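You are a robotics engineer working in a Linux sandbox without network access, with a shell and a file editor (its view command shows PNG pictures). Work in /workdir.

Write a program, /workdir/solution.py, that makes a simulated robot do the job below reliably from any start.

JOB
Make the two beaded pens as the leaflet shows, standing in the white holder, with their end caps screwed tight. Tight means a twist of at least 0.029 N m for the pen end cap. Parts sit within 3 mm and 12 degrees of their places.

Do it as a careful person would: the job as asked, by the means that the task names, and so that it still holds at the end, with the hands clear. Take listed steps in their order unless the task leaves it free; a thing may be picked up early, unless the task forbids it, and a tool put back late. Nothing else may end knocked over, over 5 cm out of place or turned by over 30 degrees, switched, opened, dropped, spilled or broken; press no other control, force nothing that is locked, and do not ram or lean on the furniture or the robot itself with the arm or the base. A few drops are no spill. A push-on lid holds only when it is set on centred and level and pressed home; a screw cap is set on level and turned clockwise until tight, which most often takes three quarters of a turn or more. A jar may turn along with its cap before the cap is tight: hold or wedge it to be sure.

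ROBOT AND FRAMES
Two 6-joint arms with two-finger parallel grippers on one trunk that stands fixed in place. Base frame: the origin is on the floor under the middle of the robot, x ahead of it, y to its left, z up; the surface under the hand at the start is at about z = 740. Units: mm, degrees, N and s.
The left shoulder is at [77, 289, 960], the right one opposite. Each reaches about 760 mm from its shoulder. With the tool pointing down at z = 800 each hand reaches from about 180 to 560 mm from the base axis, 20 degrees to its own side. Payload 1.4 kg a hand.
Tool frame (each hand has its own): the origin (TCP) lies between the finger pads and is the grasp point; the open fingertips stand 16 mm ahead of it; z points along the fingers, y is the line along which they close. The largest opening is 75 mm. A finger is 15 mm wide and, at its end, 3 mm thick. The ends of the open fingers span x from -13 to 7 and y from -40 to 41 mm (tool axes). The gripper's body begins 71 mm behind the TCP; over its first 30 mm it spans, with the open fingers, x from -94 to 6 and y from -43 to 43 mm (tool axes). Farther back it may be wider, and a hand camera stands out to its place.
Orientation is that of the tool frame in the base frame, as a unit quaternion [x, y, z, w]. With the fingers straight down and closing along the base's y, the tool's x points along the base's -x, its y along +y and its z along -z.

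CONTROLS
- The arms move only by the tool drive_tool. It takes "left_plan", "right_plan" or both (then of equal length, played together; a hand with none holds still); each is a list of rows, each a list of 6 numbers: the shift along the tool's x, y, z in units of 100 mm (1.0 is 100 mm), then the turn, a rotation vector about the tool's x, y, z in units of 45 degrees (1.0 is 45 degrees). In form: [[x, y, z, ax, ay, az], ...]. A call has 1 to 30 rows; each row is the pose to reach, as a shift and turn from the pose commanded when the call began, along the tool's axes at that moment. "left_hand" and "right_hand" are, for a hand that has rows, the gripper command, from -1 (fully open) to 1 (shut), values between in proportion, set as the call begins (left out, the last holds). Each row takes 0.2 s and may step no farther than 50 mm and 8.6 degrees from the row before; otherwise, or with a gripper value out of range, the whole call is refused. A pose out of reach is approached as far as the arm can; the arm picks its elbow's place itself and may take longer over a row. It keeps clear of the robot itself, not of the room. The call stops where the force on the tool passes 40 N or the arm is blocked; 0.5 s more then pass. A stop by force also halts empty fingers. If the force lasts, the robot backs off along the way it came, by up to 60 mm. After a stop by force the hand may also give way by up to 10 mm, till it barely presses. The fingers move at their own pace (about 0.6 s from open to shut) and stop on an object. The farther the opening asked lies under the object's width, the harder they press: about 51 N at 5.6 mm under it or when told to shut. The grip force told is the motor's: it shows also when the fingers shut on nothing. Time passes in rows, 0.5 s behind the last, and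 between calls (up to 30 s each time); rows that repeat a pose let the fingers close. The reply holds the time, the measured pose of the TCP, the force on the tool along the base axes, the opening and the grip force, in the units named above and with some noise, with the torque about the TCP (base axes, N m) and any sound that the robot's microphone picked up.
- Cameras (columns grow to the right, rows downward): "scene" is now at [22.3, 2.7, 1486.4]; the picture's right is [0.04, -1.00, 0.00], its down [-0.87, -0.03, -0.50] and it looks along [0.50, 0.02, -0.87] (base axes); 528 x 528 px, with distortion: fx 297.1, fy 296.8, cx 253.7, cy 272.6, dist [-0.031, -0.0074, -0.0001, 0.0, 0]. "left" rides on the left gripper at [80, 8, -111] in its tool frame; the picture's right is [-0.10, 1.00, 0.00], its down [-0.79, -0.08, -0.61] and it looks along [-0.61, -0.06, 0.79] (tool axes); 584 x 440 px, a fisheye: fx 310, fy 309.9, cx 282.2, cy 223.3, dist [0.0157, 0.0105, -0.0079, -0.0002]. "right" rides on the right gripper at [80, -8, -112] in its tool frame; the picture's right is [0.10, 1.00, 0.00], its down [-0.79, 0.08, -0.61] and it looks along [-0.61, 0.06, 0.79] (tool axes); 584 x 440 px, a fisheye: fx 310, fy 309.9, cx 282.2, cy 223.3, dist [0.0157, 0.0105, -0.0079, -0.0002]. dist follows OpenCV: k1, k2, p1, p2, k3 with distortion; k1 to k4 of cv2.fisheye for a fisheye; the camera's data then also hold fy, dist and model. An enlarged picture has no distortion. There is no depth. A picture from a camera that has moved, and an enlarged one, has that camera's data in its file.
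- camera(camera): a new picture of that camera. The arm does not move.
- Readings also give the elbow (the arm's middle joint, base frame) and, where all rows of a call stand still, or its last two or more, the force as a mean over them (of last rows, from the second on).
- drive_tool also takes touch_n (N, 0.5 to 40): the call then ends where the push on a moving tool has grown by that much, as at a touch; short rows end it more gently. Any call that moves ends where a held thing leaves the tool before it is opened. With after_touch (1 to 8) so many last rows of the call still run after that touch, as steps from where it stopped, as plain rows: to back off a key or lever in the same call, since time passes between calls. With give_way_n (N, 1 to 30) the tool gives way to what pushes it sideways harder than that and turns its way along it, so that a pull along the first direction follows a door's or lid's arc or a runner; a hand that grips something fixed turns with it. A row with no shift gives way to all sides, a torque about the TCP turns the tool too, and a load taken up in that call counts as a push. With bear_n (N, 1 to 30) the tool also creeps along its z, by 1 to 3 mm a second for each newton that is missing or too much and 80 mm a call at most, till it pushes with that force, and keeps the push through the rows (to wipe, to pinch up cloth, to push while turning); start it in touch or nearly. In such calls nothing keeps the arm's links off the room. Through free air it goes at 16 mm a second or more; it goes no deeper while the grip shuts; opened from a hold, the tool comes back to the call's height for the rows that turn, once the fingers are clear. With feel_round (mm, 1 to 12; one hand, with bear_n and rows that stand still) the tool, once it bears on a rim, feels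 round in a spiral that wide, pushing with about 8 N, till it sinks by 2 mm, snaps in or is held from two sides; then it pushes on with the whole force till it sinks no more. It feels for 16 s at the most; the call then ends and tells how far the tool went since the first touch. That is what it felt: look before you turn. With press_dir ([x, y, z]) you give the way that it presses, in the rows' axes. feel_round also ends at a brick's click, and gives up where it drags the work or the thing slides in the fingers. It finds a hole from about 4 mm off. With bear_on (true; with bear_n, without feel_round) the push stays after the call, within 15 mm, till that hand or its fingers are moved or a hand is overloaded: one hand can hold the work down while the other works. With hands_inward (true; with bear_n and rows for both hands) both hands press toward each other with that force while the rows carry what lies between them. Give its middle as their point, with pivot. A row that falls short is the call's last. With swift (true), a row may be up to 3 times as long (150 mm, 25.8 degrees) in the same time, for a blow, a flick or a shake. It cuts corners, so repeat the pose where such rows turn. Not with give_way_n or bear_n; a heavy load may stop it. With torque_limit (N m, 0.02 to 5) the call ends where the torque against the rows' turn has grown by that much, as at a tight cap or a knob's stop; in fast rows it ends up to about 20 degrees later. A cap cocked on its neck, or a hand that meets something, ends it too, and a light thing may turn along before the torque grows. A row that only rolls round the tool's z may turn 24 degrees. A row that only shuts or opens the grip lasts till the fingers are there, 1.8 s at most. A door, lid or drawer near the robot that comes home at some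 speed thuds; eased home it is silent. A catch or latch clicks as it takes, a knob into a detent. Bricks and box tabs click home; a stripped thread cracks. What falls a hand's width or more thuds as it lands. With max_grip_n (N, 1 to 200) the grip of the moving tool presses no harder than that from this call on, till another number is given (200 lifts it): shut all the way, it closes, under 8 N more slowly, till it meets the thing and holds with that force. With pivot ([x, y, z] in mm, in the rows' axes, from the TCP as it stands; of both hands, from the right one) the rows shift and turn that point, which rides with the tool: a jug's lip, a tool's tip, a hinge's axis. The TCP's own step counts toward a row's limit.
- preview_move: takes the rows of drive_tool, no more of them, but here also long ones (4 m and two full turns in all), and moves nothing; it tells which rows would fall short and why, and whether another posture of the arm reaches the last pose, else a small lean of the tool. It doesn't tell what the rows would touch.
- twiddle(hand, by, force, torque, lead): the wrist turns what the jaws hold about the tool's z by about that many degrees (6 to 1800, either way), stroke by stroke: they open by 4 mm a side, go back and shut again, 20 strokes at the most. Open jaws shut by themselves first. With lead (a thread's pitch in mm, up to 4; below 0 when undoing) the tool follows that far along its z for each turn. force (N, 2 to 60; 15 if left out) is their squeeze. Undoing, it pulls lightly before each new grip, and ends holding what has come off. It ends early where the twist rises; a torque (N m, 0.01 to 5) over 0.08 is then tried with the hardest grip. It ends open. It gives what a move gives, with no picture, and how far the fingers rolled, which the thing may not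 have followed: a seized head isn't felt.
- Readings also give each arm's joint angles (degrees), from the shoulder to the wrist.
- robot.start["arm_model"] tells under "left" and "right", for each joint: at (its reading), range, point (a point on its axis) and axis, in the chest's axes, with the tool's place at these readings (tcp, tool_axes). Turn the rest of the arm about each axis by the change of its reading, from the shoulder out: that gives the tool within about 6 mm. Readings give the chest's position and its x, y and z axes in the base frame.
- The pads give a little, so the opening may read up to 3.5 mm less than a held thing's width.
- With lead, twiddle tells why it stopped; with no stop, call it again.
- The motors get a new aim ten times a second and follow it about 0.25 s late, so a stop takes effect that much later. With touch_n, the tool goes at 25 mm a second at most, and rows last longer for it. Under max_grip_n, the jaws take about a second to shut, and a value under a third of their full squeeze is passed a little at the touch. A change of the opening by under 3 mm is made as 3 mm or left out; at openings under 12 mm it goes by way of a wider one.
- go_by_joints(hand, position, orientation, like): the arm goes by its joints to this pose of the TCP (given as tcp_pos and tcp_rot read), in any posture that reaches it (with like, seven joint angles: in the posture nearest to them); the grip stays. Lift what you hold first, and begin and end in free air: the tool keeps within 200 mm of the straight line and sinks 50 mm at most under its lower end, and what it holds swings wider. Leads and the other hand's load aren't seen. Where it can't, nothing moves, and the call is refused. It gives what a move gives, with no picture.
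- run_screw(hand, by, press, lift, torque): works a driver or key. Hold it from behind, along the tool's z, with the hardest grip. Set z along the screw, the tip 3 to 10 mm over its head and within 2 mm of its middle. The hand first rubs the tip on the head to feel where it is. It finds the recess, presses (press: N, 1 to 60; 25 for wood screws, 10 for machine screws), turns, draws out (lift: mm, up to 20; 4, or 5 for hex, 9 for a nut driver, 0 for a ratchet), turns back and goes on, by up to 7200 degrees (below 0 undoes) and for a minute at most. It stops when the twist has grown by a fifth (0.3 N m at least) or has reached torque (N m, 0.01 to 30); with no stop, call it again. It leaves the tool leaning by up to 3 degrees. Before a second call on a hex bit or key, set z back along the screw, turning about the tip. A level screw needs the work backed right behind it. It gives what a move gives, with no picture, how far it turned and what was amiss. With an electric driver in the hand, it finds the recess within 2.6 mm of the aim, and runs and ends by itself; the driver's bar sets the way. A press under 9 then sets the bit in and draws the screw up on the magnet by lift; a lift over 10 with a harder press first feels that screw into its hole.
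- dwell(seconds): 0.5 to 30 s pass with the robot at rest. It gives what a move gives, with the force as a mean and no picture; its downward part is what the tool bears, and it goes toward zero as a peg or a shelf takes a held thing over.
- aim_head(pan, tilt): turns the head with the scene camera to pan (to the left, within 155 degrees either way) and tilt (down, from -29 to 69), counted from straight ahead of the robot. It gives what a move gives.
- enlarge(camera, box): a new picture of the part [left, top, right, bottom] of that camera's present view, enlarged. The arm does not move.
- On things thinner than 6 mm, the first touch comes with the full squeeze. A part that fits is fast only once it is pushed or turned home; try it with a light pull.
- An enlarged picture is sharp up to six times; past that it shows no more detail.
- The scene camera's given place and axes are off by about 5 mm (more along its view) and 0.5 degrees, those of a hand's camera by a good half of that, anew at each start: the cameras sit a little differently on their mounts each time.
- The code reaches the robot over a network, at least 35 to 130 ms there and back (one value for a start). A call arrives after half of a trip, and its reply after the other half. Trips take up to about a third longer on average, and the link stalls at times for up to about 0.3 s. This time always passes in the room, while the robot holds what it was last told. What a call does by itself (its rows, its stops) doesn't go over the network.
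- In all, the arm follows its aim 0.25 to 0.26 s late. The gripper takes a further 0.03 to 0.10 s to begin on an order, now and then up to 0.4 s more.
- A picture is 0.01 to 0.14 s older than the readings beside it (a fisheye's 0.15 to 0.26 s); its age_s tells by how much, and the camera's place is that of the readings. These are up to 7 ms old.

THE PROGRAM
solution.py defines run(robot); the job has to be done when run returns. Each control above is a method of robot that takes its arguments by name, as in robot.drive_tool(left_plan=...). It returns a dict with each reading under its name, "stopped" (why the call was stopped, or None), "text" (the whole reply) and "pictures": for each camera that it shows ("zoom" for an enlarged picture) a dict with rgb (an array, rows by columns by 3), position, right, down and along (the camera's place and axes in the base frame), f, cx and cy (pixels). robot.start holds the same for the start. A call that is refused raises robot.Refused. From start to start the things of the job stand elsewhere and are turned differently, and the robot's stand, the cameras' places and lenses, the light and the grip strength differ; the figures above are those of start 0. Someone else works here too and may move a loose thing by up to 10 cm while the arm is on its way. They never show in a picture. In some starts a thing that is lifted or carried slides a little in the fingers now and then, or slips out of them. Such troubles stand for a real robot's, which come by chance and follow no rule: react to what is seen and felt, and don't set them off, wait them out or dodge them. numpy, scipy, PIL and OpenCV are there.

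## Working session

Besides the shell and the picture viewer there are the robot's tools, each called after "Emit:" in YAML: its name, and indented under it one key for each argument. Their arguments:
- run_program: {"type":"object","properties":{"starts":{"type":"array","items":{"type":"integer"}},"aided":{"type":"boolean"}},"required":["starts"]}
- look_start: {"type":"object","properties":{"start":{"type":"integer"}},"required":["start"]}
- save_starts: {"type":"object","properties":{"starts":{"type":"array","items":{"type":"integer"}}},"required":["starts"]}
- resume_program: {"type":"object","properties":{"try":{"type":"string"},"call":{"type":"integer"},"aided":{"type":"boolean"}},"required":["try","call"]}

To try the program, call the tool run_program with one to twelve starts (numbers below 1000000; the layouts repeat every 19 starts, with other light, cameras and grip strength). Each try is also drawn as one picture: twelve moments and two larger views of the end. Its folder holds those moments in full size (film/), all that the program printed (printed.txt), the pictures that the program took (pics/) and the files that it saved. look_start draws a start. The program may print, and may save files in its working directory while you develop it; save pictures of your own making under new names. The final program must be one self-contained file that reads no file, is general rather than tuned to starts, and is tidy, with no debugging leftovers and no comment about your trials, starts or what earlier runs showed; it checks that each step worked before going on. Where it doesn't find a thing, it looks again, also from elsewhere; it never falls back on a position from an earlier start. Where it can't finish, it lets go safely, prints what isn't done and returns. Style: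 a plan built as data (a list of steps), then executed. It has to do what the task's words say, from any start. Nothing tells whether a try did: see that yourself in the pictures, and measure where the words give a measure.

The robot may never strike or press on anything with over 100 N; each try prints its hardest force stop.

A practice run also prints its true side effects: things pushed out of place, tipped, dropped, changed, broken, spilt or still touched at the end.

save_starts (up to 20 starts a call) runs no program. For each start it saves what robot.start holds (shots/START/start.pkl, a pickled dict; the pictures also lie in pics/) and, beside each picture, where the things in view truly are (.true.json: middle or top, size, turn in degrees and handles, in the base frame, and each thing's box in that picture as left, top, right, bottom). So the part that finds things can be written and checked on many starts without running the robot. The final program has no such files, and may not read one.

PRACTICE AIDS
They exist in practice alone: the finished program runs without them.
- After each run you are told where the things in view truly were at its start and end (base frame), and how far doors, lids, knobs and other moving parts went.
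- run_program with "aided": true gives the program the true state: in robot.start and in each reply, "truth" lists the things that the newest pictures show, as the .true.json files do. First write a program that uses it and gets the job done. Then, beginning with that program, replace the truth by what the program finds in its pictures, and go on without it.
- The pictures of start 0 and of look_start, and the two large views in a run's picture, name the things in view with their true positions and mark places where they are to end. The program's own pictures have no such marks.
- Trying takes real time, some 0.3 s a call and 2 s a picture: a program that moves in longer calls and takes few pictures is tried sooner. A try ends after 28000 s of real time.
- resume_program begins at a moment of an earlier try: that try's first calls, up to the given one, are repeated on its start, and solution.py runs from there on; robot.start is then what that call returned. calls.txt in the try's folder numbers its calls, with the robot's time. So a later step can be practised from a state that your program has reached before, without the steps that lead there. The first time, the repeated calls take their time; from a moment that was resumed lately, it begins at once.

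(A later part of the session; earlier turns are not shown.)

View /tmp/m0.png

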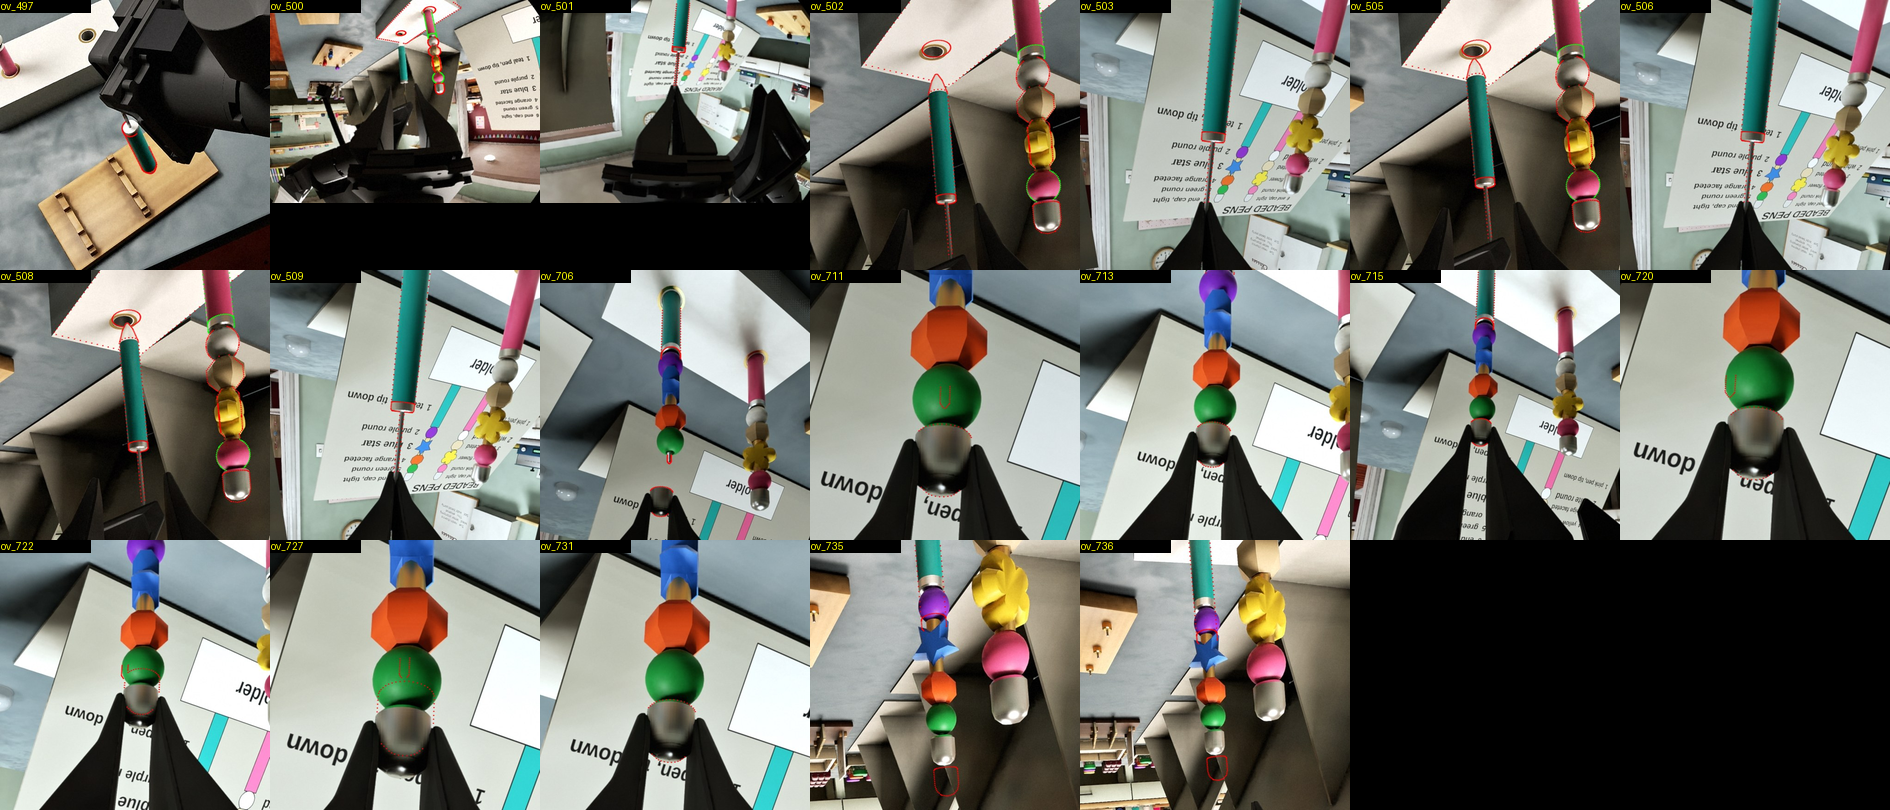

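```bash
cd /workdir && wc -l src/* && cat src/p8_skills*
```

```text
  138 src/p1_geometry.py
  113 src/p2_models.py
  199 src/p3_vision.py
  253 src/p4_belief.py
  214 src/p5_motion.py
  205 src/p6_postures.py
  146 src/p7_search.py
  477 src/p8_skills.py
   50 src/p9_plan.py
 1795 total


# ---------------------------------------------------------------- skills

class Finder(Rig):
    """Looking for things."""

    def __init__(self, robot):
        super().__init__(robot)
        for name in FURNITURE:
            self.world.put(name, None, frame(), ON_TABLE, SHAPES[name])
        for name in SEATS:
            self.world.seat(name)

    def along(self, name, *heights):
        return [self.world.point(name, height * UP) for height in heights]

    def park(self, hand):
        if np.linalg.norm(self.world.point(hand) - parked(hand)[:3, 3]) > 30:
            self.travel(hand, parked(hand))

    def look(self, camera, names, points=None, margin=10.0, least=FOUND):
        """Take a picture and fit these things in it. Tells for each whether it was found."""
        view = self.picture(camera, points, margin)
        return [self.world.fit(view, name, least) for name in names]

    def see(self, camera, names, points=None, margin=10.0):
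        """Look, where the last of the things has to be found; if it isn't, look again more widely."""
        if not self.look(camera, names, points, margin)[-1]:
            self.world.doubt(names[-1])
            if not self.look(camera, names, points, margin + 10)[-1]:
                raise Trouble("the %s is not where it was" % names[-1])

    def find(self, name, view, known):
        """Search a view of the table for a piece of furniture and check it in a closer one."""
        world, before = self.world, self.world.pose(name)
        poses = sweep(view, world.pose("scene camera"), marks(world, name), near=before[:3, 3] if known else None)
        for pose in [before] * known + poses:
            if (known or name == "holder") and pose[:3, 0] @ before[:3, 0] < 0:
                pose = pose @ frame(rot=turn(z=180))
            world.put(name, None, pose, (12, 12, 0.02, 0.02, 0.02, 4))
            if self.look("scene", [name], [world.point(name, 20 * UP)], 120, least=0.5)[0]:
                world.loosen(name, (4, 4, 0, 0, 0, 1))
                return True
        world.put(name, None, before, ON_TABLE)
        return False

    def find_furniture(self):
        world, missing, known = self.world, FURNITURE, "backdrop" in self.world.things
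        for hand in SHOULDERS:
            self.park(hand)
        for pan, tilt in ((0, 58), (25, 50), (-25, 50)):
            self.robot.aim_head(pan=pan, tilt=tilt)
            self.picture("scene")
            view = self.picture("scene", [(*corner, TABLE) for corner in itertools.product(*WORK_AREA)], 0)
            missing = [name for name in missing if not self.find(name, view, known)]
            if not missing:
                break
        if not known:
            if missing:
                raise Trouble("the %s is not to be found" % missing[0])
            pose, solids = backdrop(world)
            world.put("backdrop", None, pose, np.zeros(6), solids)

    def survey(self, hand, *names):
        """Look at furniture from near by, which also shows how the arm's readings are off."""
        world = self.world
        self.park(OTHER[hand])
        for name in names:
            self.travel(hand, vantage(world, hand, [world.point(name, 20 * UP)], 250, 60, subject=list(world.things)))
            self.see(hand, [hand, name])

    def inspect(self, name):
        """Tells whether a pen or a part is where it is believed to be, looking from up to two sides."""
        world, parent = self.world, self.world.things[name].parent
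        hand, points = nearer_hand(world.point(name)), [solid.middle for solid in world.bodies([name], None)]
        self.park(OTHER[hand])
        for aside in (-30, 30):
            self.travel(hand, vantage(world, hand, points, 200, 25 if points[0][2] > TABLE + 60 else 45,
                                      [bearing(hand, points[0]) + aside], subject=[name, parent]))
            self.look(hand, [hand] + [other for other in world.lineage(name) if other in FURNITURE])
            if self.look(hand, [parent] * (parent in PENS_AT_REST) + [name], points, 50, least=0.58)[-1]:
                return True
        return False

    def examine(self, name, place):
        """Look at a place from several sides. Tells whether the loose thing is there, and learns how it lies."""
        world, hand = self.world, nearer_hand(place[:3, 3])
        guesses, evidence = first_guesses(name, place, 30), 0
        self.park(OTHER[hand])
        for count, (aside, slope) in enumerate(((0, 65), (-55, 40), (55, 40), (0, 35))):
            middle = guesses[0][1][:3, 3]
            self.travel(hand, vantage(world, hand, [middle], 170 if name in PARTS else 230, slope,
                                      [bearing(hand, middle) + aside]))
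            self.look(hand, [hand, min(FURNITURE, key=lambda other: np.linalg.norm(world.point(other) - middle))])
            view = self.picture(hand, [middle], 28 if name in PARTS else 110)
            guesses = refined(world, view, name, guesses)[:14]
            score, pose, _ = guesses[0]
            if score < 0.04 + 0.13 * count:
                return False
            if name.endswith("round"):
                evidence += bore_evidence(world, view, pose[:3, 3])
                pose = frame(pose[:3, 3], aligning(UP, bore_axis(evidence)))
        world.put(name, None, pose @ frame(-bulk(name)), (2, 2, 2, *[0.5 if name.endswith("round") else 2.5] * 3))
        return True

    def retrieve(self, name):
        """Search for a pen or a part that has fallen or been moved: from the head, then from a hand."""
        world = self.world
        last = np.r_[world.point(name, bulk(name))[:2], TABLE + 15]
        hand = nearer_hand(last)
        for camera, value in (("scene", 130), (hand, 0), ("scene", 400), (hand, -50), (hand, 50)):
            self.park(OTHER[hand])
            if camera == "scene":
                self.park(hand)
                view = self.picture(camera, [last], value)
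            else:
                self.travel(hand, vantage(world, hand, [last], 260, 65, [bearing(hand, last) + value]))
                view = self.picture(hand)
            places = [(*refined(world, view, name, first_guesses(name, place, 90))[0][:2], place)
                      for place in itertools.islice(loose_places(world, view, name), 10)]
            for score, pose, place in sorted(places, key=lambda found: -found[0])[:2]:
                if score > 0.05 and self.examine(name, frame(pose[:3, 3], place[:3, :3])):
                    return
        raise Trouble("the %s is not to be found" % name)


class Maker(Finder):
    """The steps of the job."""

    def __init__(self, robot):
        super().__init__(robot)
        self.holes = {}    # for each pen, the mouth of its hole in the holder's axes
        self.put = None    # the orientation in which the thing in hand is to be brought
        self.taken = None  # the pose in which the hand took it

    def hole(self, name):
        """The mouth of the hole for this pen, in the holder's axes: the pink pen stands to the left."""
        if not self.holes:
            holes = [np.array([x, 0, HOLDER_TOP]) for x in HOLES]
            self.holes = dict(zip(PENS_AT_REST, sorted(holes, key=lambda hole: -self.world.point("holder", hole)[1])))
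        return self.holes[name]

    def land(self, name, base):
        """Enter a pen as standing in the holder, or a part as resting on what its pen bears so far."""
        world = self.world
        if base == "holder":
            return world.put(name, base, frame((*self.hole(name)[:2], HOLE_FLOOR)), IN_HOLE)
        height = CAP_SEAT if PARTS[name].solids is CAP else BARREL_TOP + sum(PARTS[n].height for n in world.borne(base))
        spin = heading((inverse(world.pose(base)) @ world.pose(name))[:2, 0])
        world.put(name, base, frame(height * UP, turn(z=spin)), (0.4, 0.4, 0.4, 2, 2, 15))

    def close_in(self, hand, name, spot, rot, margin):
        """Bring the open fingers round a spot, given in a thing's axes, checking by eye."""
        world = self.world
        self.move(hand, backed(tool_at(world.point(name, spot), rot), 3), step=12)
        for within in np.outer(np.linspace(1, 2, 6), (1.8, 1.2, 2.0)):
            self.creep(hand, world.point(hand, GRASP), world.point(name, spot), rot, 0.7 * within, tries=3)
            self.see(hand, [name], [world.point(name, spot)], margin)
            if (np.abs((world.point(name, spot) - world.point(hand, GRASP)) @ rot) < within).all():
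                return
        raise Trouble("the fingers don't come round the " + name)

    def seize(self, hand, name, width, force):
        """Shut the fingers on something of about this width."""
        if not max(EMPTY, width - 3) < self.grip(hand, 0, force) < width + 1.5:
            self.grip(hand, width + 12)
            raise Trouble("the fingers missed the " + name)

    def upright(self, hand, name, foot):
        """The tool pose at which the held thing stands upright on a point."""
        held = inverse(self.world.pose(hand)) @ self.world.pose(name)
        rot = aligning(self.put @ held[:3, 2], UP) @ self.put
        return frame(foot - rot @ held[:3, 3], rot)

    def lean(self, name):
        return np.degrees(np.arccos(min(1, self.world.pose(name)[2, 2])))

    # ------------------------------------------------------------ pens

    def take_pen(self, name):
        world = self.world
        if world.lost(name):
            self.retrieve(name)
        hand, hold, grasp, self.put = pen_grasp(world, name, world.point("holder", self.hole(name)))
        self.park(OTHER[hand])
        self.grip(hand, 22)
        self.travel(hand, backed(world.pose(name) @ grasp, 44))
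        self.see(hand, [hand, world.things[name].parent or name])
        self.see(hand, [name], self.along(name, 20, 140), 30)
        self.close_in(hand, name, carry(grasp, GRASP), (world.pose(name) @ grasp)[:3, :3], 55)
        self.seize(hand, name, ROD_WIDTH, 200)
        self.taken = world.pose(hand)
        world.pinch(name, hand, hold)
        self.move(hand, shifted(world.pose(hand), 35 * UP), step=12)
        self.see(hand, [name], self.along(name, 40, 140))

    def pass_on(self, name, hold, width):
        """The other hand takes over a held pen at this height on it."""
        world, giver = self.world, self.world.things[name].parent
        hand = OTHER[giver]
        tool = relay_grasp(world, hand, name, hold)
        self.grip(hand, width + 18)
        self.travel(hand, backed(tool, 45))
        self.see(hand, [hand, name])
        self.close_in(hand, name, hold * UP, tool[:3, :3], 55)
        self.seize(hand, name, width, 200)
        world.pinch(name, hand, hold)
        self.grip(giver, world.opening[giver] + 18)
        self.move(giver, backed(world.pose(giver), 45))

    def hang(self, name):
        """Turn a held pen upright in free air. If it has swung or slid in the fingers, pass it over and back."""
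        world = self.world
        for _ in range(5):
            hand = world.things[name].parent
            self.park(OTHER[hand])
            self.travel(hand, at_meeting(hand, 70))
            if grip_on(world, name)[0] < BARREL_TOP:
                self.pass_on(name, 120, ROD_WIDTH)
                continue
            world.shake(name, 1.5, 3)
            if not self.look("scene", [name], self.along(name, 0, 120), 30, least=0.6)[0]:
                trace_swing(world, self.picture("scene", [MEETING], 150), name)
                self.see("scene", [name], self.along(name, 0, ROD_TOP), 30)
            hold, tilt = grip_on(world, name)
            if hold < ROD_TOP - 10 and 55 < tilt < 96:
                return hand
            self.move(hand, at_meeting(hand, np.clip(tilt, 35, 80)))
            self.pass_on(name, np.clip(hold - 85, 22, 40), BARREL_WIDTH)
        raise Trouble("the %s does not stay put in the fingers" % name)

    def stand_pen(self, name):
        world = self.world
        if world.things[name].parent == "holder":
            return
        if world.things[name].parent not in SHOULDERS:
            self.take_pen(name)
        hand = self.hang(name)
        watcher, yaw = OTHER[hand], heading(self.put[:, 2])

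        def span(*heights):
            return [world.point("holder", self.hole(name)) + z * UP for z in heights]

        self.travel(hand, self.upright(hand, name, span(20)[0]))
        self.travel(watcher, vantage(world, watcher, span(0, 40, 80), 260, 25, (yaw - 80, yaw + 80), subject=["holder"]))
        world.shake(name, 1.5, 2)
        self.see(watcher, ["holder"])
        self.look(hand, [name])
        for height in (10, 5, 5, 5, 5, 5, 5, 5):
            self.see(watcher, ["holder", name], span(-10, 130))
            self.look(hand, [name], self.along(name, 40, 140))
            tip = world.point(name) - span(0)[0]
            if self.lean(name) > 2.5 or tip[2] > 13:
                self.move(hand, self.upright(hand, name, span(height)[0]), step=4)
            elif np.linalg.norm(tip[:2]) > 1.6:
                self.creep(hand, world.point(name), span(height)[0], np.eye(3), (1, 1, 3), tries=3)
            else:
                break
        if not self.creep(hand, world.point(name), span(-23)[0], np.eye(3), (2.5, 2.5, 3.5), step=9, tries=7):
            raise Trouble("the %s does not go into its hole" % name)
        self.grip(hand, 30)
        self.land(name, "holder")
        self.move(hand, backed(world.pose(hand), 45))
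        self.see(watcher, ["holder", name], span(-10, 130))

    # ------------------------------------------------------------ beads and caps

    def take_part(self, name, pen_name):
        world, part = self.world, PARTS[name]
        if world.lost(name):
            self.retrieve(name)
        loose = world.things[name].parent is None
        hand, grasp, self.put = part_grasp(world, name, world.point(pen_name, ROD_TOP * UP))
        self.park(OTHER[hand])
        self.grip(hand, part.across(grasp) + 12)
        self.travel(hand, shifted(backed(world.pose(name) @ grasp, 35), 10 * UP))
        self.see(hand, [hand, world.things[name].parent or name])
        self.close_in(hand, name, carry(grasp, GRASP), (world.pose(name) @ grasp)[:3, :3], 30)
        self.seize(hand, name, part.across(grasp), 15)
        self.look(hand, [name], self.along(name, part.hold), 20)
        self.taken = world.pose(hand)
        world.pinch(name, hand, part.hold, part.faces)
        if loose and part.faces:
            world.loosen(name, (0.7, 0.7, 0.7, 4, 4, 4))
        self.move(hand, shifted(world.pose(hand), 25 * UP), step=5)
        self.look(hand, [name], self.along(name, part.hold), 20)

    def foot(self, name, pen_name):
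        """Where a part's foot is from the rod's top."""
        return self.world.point(name) - self.world.point(pen_name, ROD_TOP * UP)

    def entered(self, name, pen_name):
        """Tells whether the rod's top is inside a part. A cap then clings to the thread and must not be lifted."""
        foot = self.foot(name, pen_name)
        return foot[2] < -2 and np.linalg.norm(foot[:2]) < (4.5 if PARTS[name].solids is CAP else 2.5)

    def watch(self, name, pen_name, low=-20, high=20):
        """Look with both hands' cameras at a held part and at the rod or, where that is hidden, its last bead."""
        world, hand = self.world, self.world.things[name].parent
        span, marks = self.along(pen_name, ROD_TOP + low, ROD_TOP + high), [pen_name] + world.borne(pen_name)[-1:]
        for margin in (10, 25, 45):
            views = [self.picture(camera, span, margin) for camera in (OTHER[hand], hand)]
            seen = np.array([(any(world.fit(view, mark) for mark in marks), world.fit(view, name)) for view in views])
            if seen[0, 0] and seen[:, 1].any():
                return
            world.doubt(pen_name)
            world.doubt(name)
        raise Trouble("the %s is not to be seen at the rod" % name)

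    def bring(self, name, pen_name):
        """Bring a part over the rod's top, with the other hand's camera watching from the side."""
        world = self.world
        if world.things[name].parent not in SHOULDERS:
            self.take_part(name, pen_name)
        hand, yaw = world.things[name].parent, heading(self.put[:, 2])
        span = self.along(pen_name, *ROD_TOP + np.array([-40, -20, 0, 10]))
        self.travel(hand, self.upright(hand, name, span[2] + 16 * UP))
        self.travel(OTHER[hand], vantage(world, OTHER[hand], span, 225, 15, (yaw - 100, yaw + 100),
                                         (self.upright(hand, name, span[2]), world.opening[hand]),
                                         [pen_name, *world.borne(pen_name)]))
        world.loosen(pen_name, (0, 0, 0, 0.5, 0.5, 0))
        world.shake(name, 1.2, 1.5)
        self.watch(name, pen_name, -110, 30)
        return hand

    def guide(self, hand, name, pen_name, foot, within, **options):
        """Creep till a part's foot is at this place from the rod's top."""
        goal = self.world.point(pen_name, ROD_TOP * UP) + foot
        self.creep(hand, self.world.point(name), goal, np.eye(3), within, **options)

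    def enter(self, hand, name, pen_name):
        """Lower a part round the rod's top; where it catches on it, lift it and try a little aside."""
        world = self.world
        for aside in [(0, 0)] * 2 + [0.8 * turn(z=yaw)[:2, 0] for yaw in range(0, 720, 144)]:
            for _ in range(3):
                if self.lean(name) > 4:
                    self.move(hand, self.upright(hand, name, world.point(pen_name, ROD_TOP * UP) + 8 * UP), step=3)
                self.guide(hand, name, pen_name, np.r_[aside, 4.5], (0.7, 0.7, 2.5))
                self.watch(name, pen_name)
                if (np.abs(self.foot(name, pen_name) - np.r_[aside, 4]) < (0.9, 0.9, 4)).all():
                    break
            above = self.aim[hand][:3, 3]
            self.guide(hand, name, pen_name, np.r_[aside, -5.5], (1.3, 1.3, 2), tries=2, step=10)
            self.watch(name, pen_name, -35, 15)
            if self.entered(name, pen_name):
                return
            self.nudge(hand, above + 2 * UP - self.aim[hand][:3, 3])
            world.loosen(pen_name, (0, 0, 0, 0.5, 0.5, 0))
            world.shake(name, 1, 3)
            self.watch(name, pen_name)
        raise Trouble("the %s does not go over the rod" % name)

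    def release(self, name, pen_name):
        hand = self.world.things[name].parent
        self.grip(hand, self.world.opening[hand] + 19)
        self.land(name, pen_name)

    def thread(self, name, pen_name):
        """Put a bead on the rod, or the cap on its thread."""
        if self.world.things[name].parent == pen_name:
            return
        hand = self.bring(name, pen_name)
        self.enter(hand, name, pen_name)
        depth, within = (6, 1.6) if PARTS[name].solids is CAP else (14, 3)
        self.guide(hand, name, pen_name, -depth * UP, (2, 2, within), tries=2)
        self.release(name, pen_name)
        self.move(hand, backed(self.world.pose(hand), 50))
        self.see(OTHER[hand], [pen_name, name], self.along(pen_name, 60, 160))

    def tighten(self, name, pen_name):
        """One hand holds the barrel; the other turns the cap stroke by stroke until it resists."""
        world, hold = self.world, CAP_HOLD - CAP_SEAT
        self.thread(name, pen_name)
        holder, rot, tilt, first, last = screwing_postures(world, pen_name, name)
        hand = OTHER[holder]

        def miss():
            return world.point(name, hold * UP) - world.point(hand, GRASP)

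        def swing(to, lead, **options):
            """Turn the hand about the cap, with its command shifted by lead. Tells if it got through."""
            start = to + wrap(heading(self.world.pose(hand)[:3, 2]) - to)
            poses = [shifted(world.reading_for(hand, tool_at(world.point(name, hold * UP), stance(yaw, tilt))), lead)
                     for yaw in np.linspace(start, to, int(abs(to - start) / 7) + 2)[1:]]
            return self.play(hand, through([self.aim[hand], *poses], 45, 8) + poses[-1:] * 2, **options)

        self.park(hand)
        self.grip(holder, 26)
        self.travel(holder, backed(tool_at(world.point(pen_name, BARREL_HOLD * UP), rot), 45))
        self.see(holder, [holder, "holder", pen_name])
        self.close_in(holder, pen_name, BARREL_HOLD * UP, rot, 65)
        self.seize(holder, pen_name, BARREL_WIDTH, 200)
        world.loosen(pen_name, (0, 0, 0, 1, 1, 0))
        self.grip(hand, STROKE_OPENING)
        self.travel(hand, backed(tool_at(world.point(name, (hold + 12) * UP), stance(first, tilt)), 22))
        self.see(hand, [hand, pen_name, name], self.along(pen_name, 60, 165))
        self.close_in(hand, name, hold * UP, stance(first, tilt), 25)
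        forth = back = self.aim[hand][:3, 3] - world.read_pose[hand][:3, 3]
        swing(last, forth)
        forth = forth + miss()
        turned, stops = 0, 0
        while stops < 3:
            if turned > 2600:
                raise Trouble("the %s does not come tight" % name)
            world.loosen(pen_name, (0, 0, 0, 0.5, 0.5, 0))
            swing(first, back)
            back = back + 0.7 * miss()
            self.see(hand, [name], self.along(name, -25, 12))
            self.creep(hand, world.point(hand, GRASP), world.point(name, hold * UP), stance(first, tilt), (2, 1.3, 2), tries=4)
            self.seize(hand, name, 12, 200)
            through_it = swing(last, forth - 2 * UP, torque_limit=0.08 if turned < 1700 else 0.05)
            stops = 0 if through_it else stops + 1
            turned += max(10, wrap(first - heading(world.pose(hand)[:3, 2])))
            self.grip(hand, STROKE_OPENING)
        self.move(hand, backed(shifted(world.pose(hand), 10 * UP), 22))
        self.grip(holder, 26)
        self.move(holder, backed(world.pose(holder), 45))
        world.loosen(pen_name, (0, 0, 0, 1, 1, 0))
        self.see(hand, [pen_name, name], self.along(pen_name, 100, 165))

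    # ------------------------------------------------------------ getting clear

    def disengage(self):
        """Ease off, let go of what stands, and draw both hands out of the work."""
        world = self.world
        for hand in SHOULDERS:
            self.play(hand, through([self.aim[hand], world.read_pose[hand]], 10, 5))
        for hand in sorted(SHOULDERS, key=lambda hand: -world.point(hand)[2]):
            if world.borne(hand):
                self.play(hand, through([self.aim[hand], shifted(self.aim[hand], 40 * UP)], 6, 5))
            elif Room(world, hand).clearance([world.pose(hand)], world.opening[hand]) < 15:
                self.grip(hand, max(world.opening[hand], 26))
                self.play(hand, through([self.aim[hand], backed(self.aim[hand], 45)], 12, 5))

    def suppose_fall(self, name, base):
        """A thing has left the fingers: it fell on its base or its old place if it was over one, else it is lost."""
        world, foot = self.world, self.world.point(name)
        for enter in (lambda: self.land(name, base), lambda: world.seat(name)):
            enter()
            if np.linalg.norm((world.point(name) - foot)[:2]) < 10:
                return world.doubt(name)
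        world.lose(name, foot)

    def recover(self, name=None, base="holder", *_):
        """After a trouble with a thing that is to go on a base: get clear, and see where everything is now."""
        world, movable = self.world, name in SEATS
        world.setbacks += [world.pose(hand) for hand in SHOULDERS]
        if movable and world.things[name].parent in SHOULDERS:
            if world.opening[world.things[name].parent] < EMPTY:
                self.suppose_fall(name, base)
            elif name in PARTS and self.entered(name, base):
                self.release(name, base)
        self.disengage()
        self.find_furniture()
        if movable and world.things[name].parent not in SHOULDERS and not world.lost(name) and not self.inspect(name):
            world.lose(name, world.point(name))

    def withdraw(self):
        for hand in SHOULDERS:
            self.park(hand)

    def give_up(self):
        """Set down what a hand still holds, if possible where it was taken, and withdraw."""
        world = self.world
        self.disengage()
        for hand in SHOULDERS:
            for name in world.borne(hand):
                if world.opening[hand] > EMPTY:
                    with contextlib.suppress(Trouble):
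                        self.travel(hand, shifted(self.taken, 30 * UP))
                    down = shifted(self.aim[hand], (self.taken[2, 3] - world.point(hand)[2]) * UP)
                    self.play(hand, through([self.aim[hand], down], 4, 5), touch_n=6)
                    self.grip(hand, world.opening[hand] + 14)
                world.lose(name, world.point(name))
                self.move(hand, backed(world.pose(hand), 45))
        self.withdraw()
```

```bash
cd /workdir && cat src/p7_search* && cat src/p9_plan*
```

```text
# ---------------------------------------------------------------- searching the table

WORK_AREA = ((180, 780), (-480, 540))
CELL = 3.0
CELLS = np.stack(np.meshgrid(*(np.arange(*ends, CELL) for ends in WORK_AREA), indexing="ij"), axis=2)
AXES = unit(np.random.default_rng(0).standard_normal((6000, 3)))


def from_above(view, camera_pose, image, height):
    """An image of the view as it lies on a level plane, in cells over the work area."""
    px = view.pixels(carry(inverse(camera_pose), np.pad(CELLS, ((0, 0), (0, 0), (0, 1)), constant_values=height)))
    return sample(image, px) * view.shows(px, 0)


def marks(world, name):
    """Points in a piece of furniture's axes, each with a paint and how much it speaks for or against it."""
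    top, *others = world.bodies([other for other in world.things if name in world.lineage(other)], name)
    x, y, z = top.points.max(0)
    rim = [(a, b) for a in np.linspace(-1, 1, 5) for b in np.linspace(-1, 1, 5) if max(abs(a), abs(b)) == 1]
    points = [((a * (x + 7 * side), b * (y + 7 * side), z), top.paint, -side / len(rim))
              for a, b in rim for side in (-1, 1)]
    spots = {(*solid.middle.round(), solid.paint) for solid in others if solid.paint not in (None, "metal")}
    for *middle, paint in spots:
        share = 1 / sum(other[3] == paint for other in spots) / len({other[3] for other in spots})
        points += [(middle, paint, share)] + [(middle + turn(z=yaw)[0] * 20, paint, -share / 8)
                                              for yaw in range(0, 360, 45)]
    return points


def sweep(view, camera_pose, points, count=3, apart=60, near=None):
    """The poses on the table at which such marks suit the view best; near keeps them within a move of a point."""
    @functools.cache
    def plane(paint, height):
        return from_above(view, camera_pose, np.minimum(view.likeness(paint), 1.3), TABLE + height)

    yaws = np.arange(0, 360, 4)
    scores = np.array([sum(weight * np.roll(plane(paint, round(point[2])),
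                                            -np.rint(rot[:2] @ point / CELL).astype(int), (0, 1))
                           for point, paint, weight in points) for rot in (turn(z=yaw) for yaw in yaws)])
    best, poses = scores.max(0), []
    if near is not None:
        best[np.linalg.norm(CELLS - near[:2], axis=2) > 140] = -np.inf
    for _ in range(count):
        i, j = np.unravel_index(best.argmax(), best.shape)
        poses.append(frame((*CELLS[i, j], TABLE), turn(z=yaws[scores[:, i, j].argmax()])))
        best[np.linalg.norm(CELLS - CELLS[i, j], axis=2) < apart] = -np.inf
    return poses


def loose_marks(name):
    """Marks for a pen's barrel along x, or for a part, that lies on the table."""
    def ring(radius, paint, weight):
        return [(turn(z=yaw) @ (radius, 0, 7), paint, weight / 12) for yaw in range(0, 360, 30)]

    if name in PENS_AT_REST:
        return [(np.array([x, y, 7]), name.split()[0], 2 if y == 0 else -1) for x in range(-28, 29, 7) for y in (-15, 0, 15)]
    paint = PARTS[name].solids[0].paint
    return ring(5.5, "edge", 1) + ring(15, "edge", -0.6) if paint == "metal" else ring(3, paint, 1) + ring(18, paint, -1)


def loose_places(world, view, name):
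    """Where a view suggests a loose pen or part, best first, leaving out what is known to be something else."""
    camera_pose = world.pose(view.camera + " camera")
    bodies = world.bodies([other for other in [*world.things, *SHOULDERS] if other != name], None)
    supports = [world.bodies([other], None)[1] for other in FURNITURE]
    for pose in sweep(view, camera_pose, loose_marks(name), 40, 12):
        ray = np.linspace(camera_pose[:3, 3], pose[:3, 3] + 7 * UP, 900)
        touches = np.min([solid.distance(ray) for solid in supports], axis=0) < 7
        place = ray[touches.argmax() if touches.any() else -1]
        if not any(solid.covers(ray[0], place[None], 2 * (solid.radius < 20), behind=solid.radius < 20)[0] for solid in bodies):
            yield frame(place, pose[:3, :3])


def bulk(name):
    """The middle of a part, or of a pen's barrel, in its own axes."""
    return (PARTS[name].height / 2 if name in PARTS else 44) * UP


def first_guesses(name, place, step):
    """How a pen or a part may rest at a place, about step degrees apart: a score, its bulk's pose and a covariance."""
    if name in PENS_AT_REST:
        turns, depth, lean = [place[:3, :3] @ turn(z=yaw) @ turn(y=90) for yaw in (0, 180)], 8, 6
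    else:
        turns, depth, lean = [turn(z=yaw) @ turn(x=tilt) for tilt in ((0, 52, 90) if PARTS[name].faces > 2 else (0, 90))
                              for yaw in range(0, 360, step) if tilt or PARTS[name].faces or not yaw], 3.5, 2
    cov = np.diag(np.square((3.5, 3.5, depth, lean, lean, 12)))
    return [(0, frame(place[:3, 3], rot), axes.T @ cov @ axes)
            for rot in turns[:1 if name.endswith("round") else None] for axes in [np.kron(np.eye(2), rot)]]


def refined(world, view, name, guesses):
    """Fit such guesses about a loose thing to a view, and add to their scores; best first."""
    camera, fits = view.camera + " camera", []
    back, solids = inverse(world.pose(camera)), [solid.placed(frame(-bulk(name))) for solid in world.solids(name)]
    screens = world.bodies([other for other in [*world.things, *SHOULDERS] if other != name], camera)
    for score, pose, cov in guesses:
        delta, info, found = register(view, back @ pose, cov, solids, screens, world.rng)
        pose = pose @ twist(delta)
        cov = np.linalg.inv(np.linalg.inv(cov) + info) + np.diag(np.square((2.5, 2.5, 2.5, 1.5, 1.5, 1.5)))
        fits.append((score, found, len(Outline(view, back @ pose, solids, screens).points), pose, cov))
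    longest = max(fit[2] for fit in fits) + 1
    return sorted([(score + (found - 0.5) * length / longest, *rest) for score, found, length, *rest in fits],
                  key=lambda guess: -guess[0])


def trace_swing(world, view, name):
    """Search a view for a held pen's barrel, over the ways in which it may have swung and slid between the pads."""
    hand = world.things[name].parent
    tool = inverse(world.pose(view.camera + " camera")) @ world.pose(hand)
    held = inverse(world.pose(hand)) @ world.pose(name)
    seats = [swivel(GRASP, (0, swing, 0)) @ held @ frame(-slide * UP)
             for swing in range(-120, 121, 3) for slide in range(-20, 61, 4)]
    like = cv2.GaussianBlur(view.likeness(name.split()[0]), (0, 0), 3 * view.focal[0] / np.linalg.norm(tool[:3, 3]))
    barrels = np.array([carry(tool @ seat, np.outer(range(16, 73, 8), UP)) for seat in seats])
    world.put(name, hand, seats[sample(like, view.pixels(barrels)).mean(1).argmax()], (0.4, 0.4, 0.4, 0.7, 0.7, 0.7))
    world.shake(name, 4, 4)


def bore_evidence(world, view, middle):
    """For each of the AXES through a round bead, how much darker its mouth looks than the bead round about."""
    camera_pose = world.pose(view.camera + " camera")
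    sight = camera_pose[:3, 3] - middle
    facing = AXES @ unit(sight)
    ends = AXES * np.sign(facing)[:, None]
    side = unit(np.cross(ends, sight))
    shade = cv2.GaussianBlur(np.log(view.hsv[..., 2] + 0.04), (0, 0), 0.6 * view.focal[0] / np.linalg.norm(sight))
    around = [6.6 * ends + 3.5 * (np.cos(a) * side + np.sin(a) * np.cross(ends, side)) for a in np.arange(8) * np.pi / 4]
    mouth, *ring = sample(shade, view.pixels(carry(inverse(camera_pose), middle + np.array([6.2 * ends, *around]))))
    return np.maximum(np.sort(ring, axis=0)[1] - mouth - 0.1, -0.3) * np.clip(3 * np.abs(facing) - 0.6, 0, 1)


def bore_axis(evidence):
    """The axis that the evidence points to; a bead that stands nearly upright stands on its end."""
    likely = AXES[evidence >= evidence.max() - 0.25 * abs(evidence.max())]
    axis = unit((likely * np.sign(likely @ AXES[evidence.argmax()])[:, None]).mean(0))
    return UP if abs(axis[2]) > 0.96 else axis * np.copysign(1, axis[2])


def backdrop(world):
    """A wall just behind the work, which stands for the leaflets and whatever else is there."""
    along = world.point("left board") - world.point("right board")
    pose = frame(TABLE * UP, turn(z=heading(along) - 90))
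    far = max(carry(inverse(pose) @ world.pose(name), world.solids(name)[0].points)[:, 0].max() for name in FURNITURE)
    return pose, [block((far + 45, far + 300), (-1200, 1200), (0, 265))]


# ---------------------------------------------------------------- the job

PLAN = [
    ("find_furniture",),
    ("survey", "right", "right board", "holder"),
    ("survey", "left", "left board", "holder", "rest"),
    ("stand_pen", "pink pen"),
    ("thread", "white round", "pink pen"),
    ("thread", "beige faceted", "pink pen"),
    ("thread", "yellow flower", "pink pen"),
    ("thread", "pink round", "pink pen"),
    ("thread", "left cap", "pink pen"),
    ("tighten", "left cap", "pink pen"),
    ("stand_pen", "teal pen"),
    ("thread", "purple round", "teal pen"),
    ("thread", "blue star", "teal pen"),
    ("thread", "orange faceted", "teal pen"),
    ("thread", "green round", "teal pen"),
    ("thread", "right cap", "teal pen"),
    ("tighten", "right cap", "teal pen"),
    ("withdraw",),
]
ATTEMPTS = 6


def carry_out(maker, step, troubles):
    """Do a step of the plan, recovering from troubles. Tells whether it got done."""
    skill, *things = step
    maker.world.setbacks.clear()
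    for attempt in range(ATTEMPTS):
        try:
            if attempt:
                maker.recover(*things)
            getattr(maker, skill)(*things)
            return True
        except troubles as trouble:
            print("%s: %s" % (" / ".join(step), trouble))
    return False


def run(robot):
    maker, troubles = Maker(robot), (Trouble, robot.Refused, np.linalg.LinAlgError)
    for done, step in enumerate(PLAN):
        if not carry_out(maker, step, troubles):
            print("Not done:", "; ".join(" / ".join(left) for left in PLAN[done:]))
            carry_out(maker, ("give_up",), troubles)
            return
    print("Both pens are made.")
```

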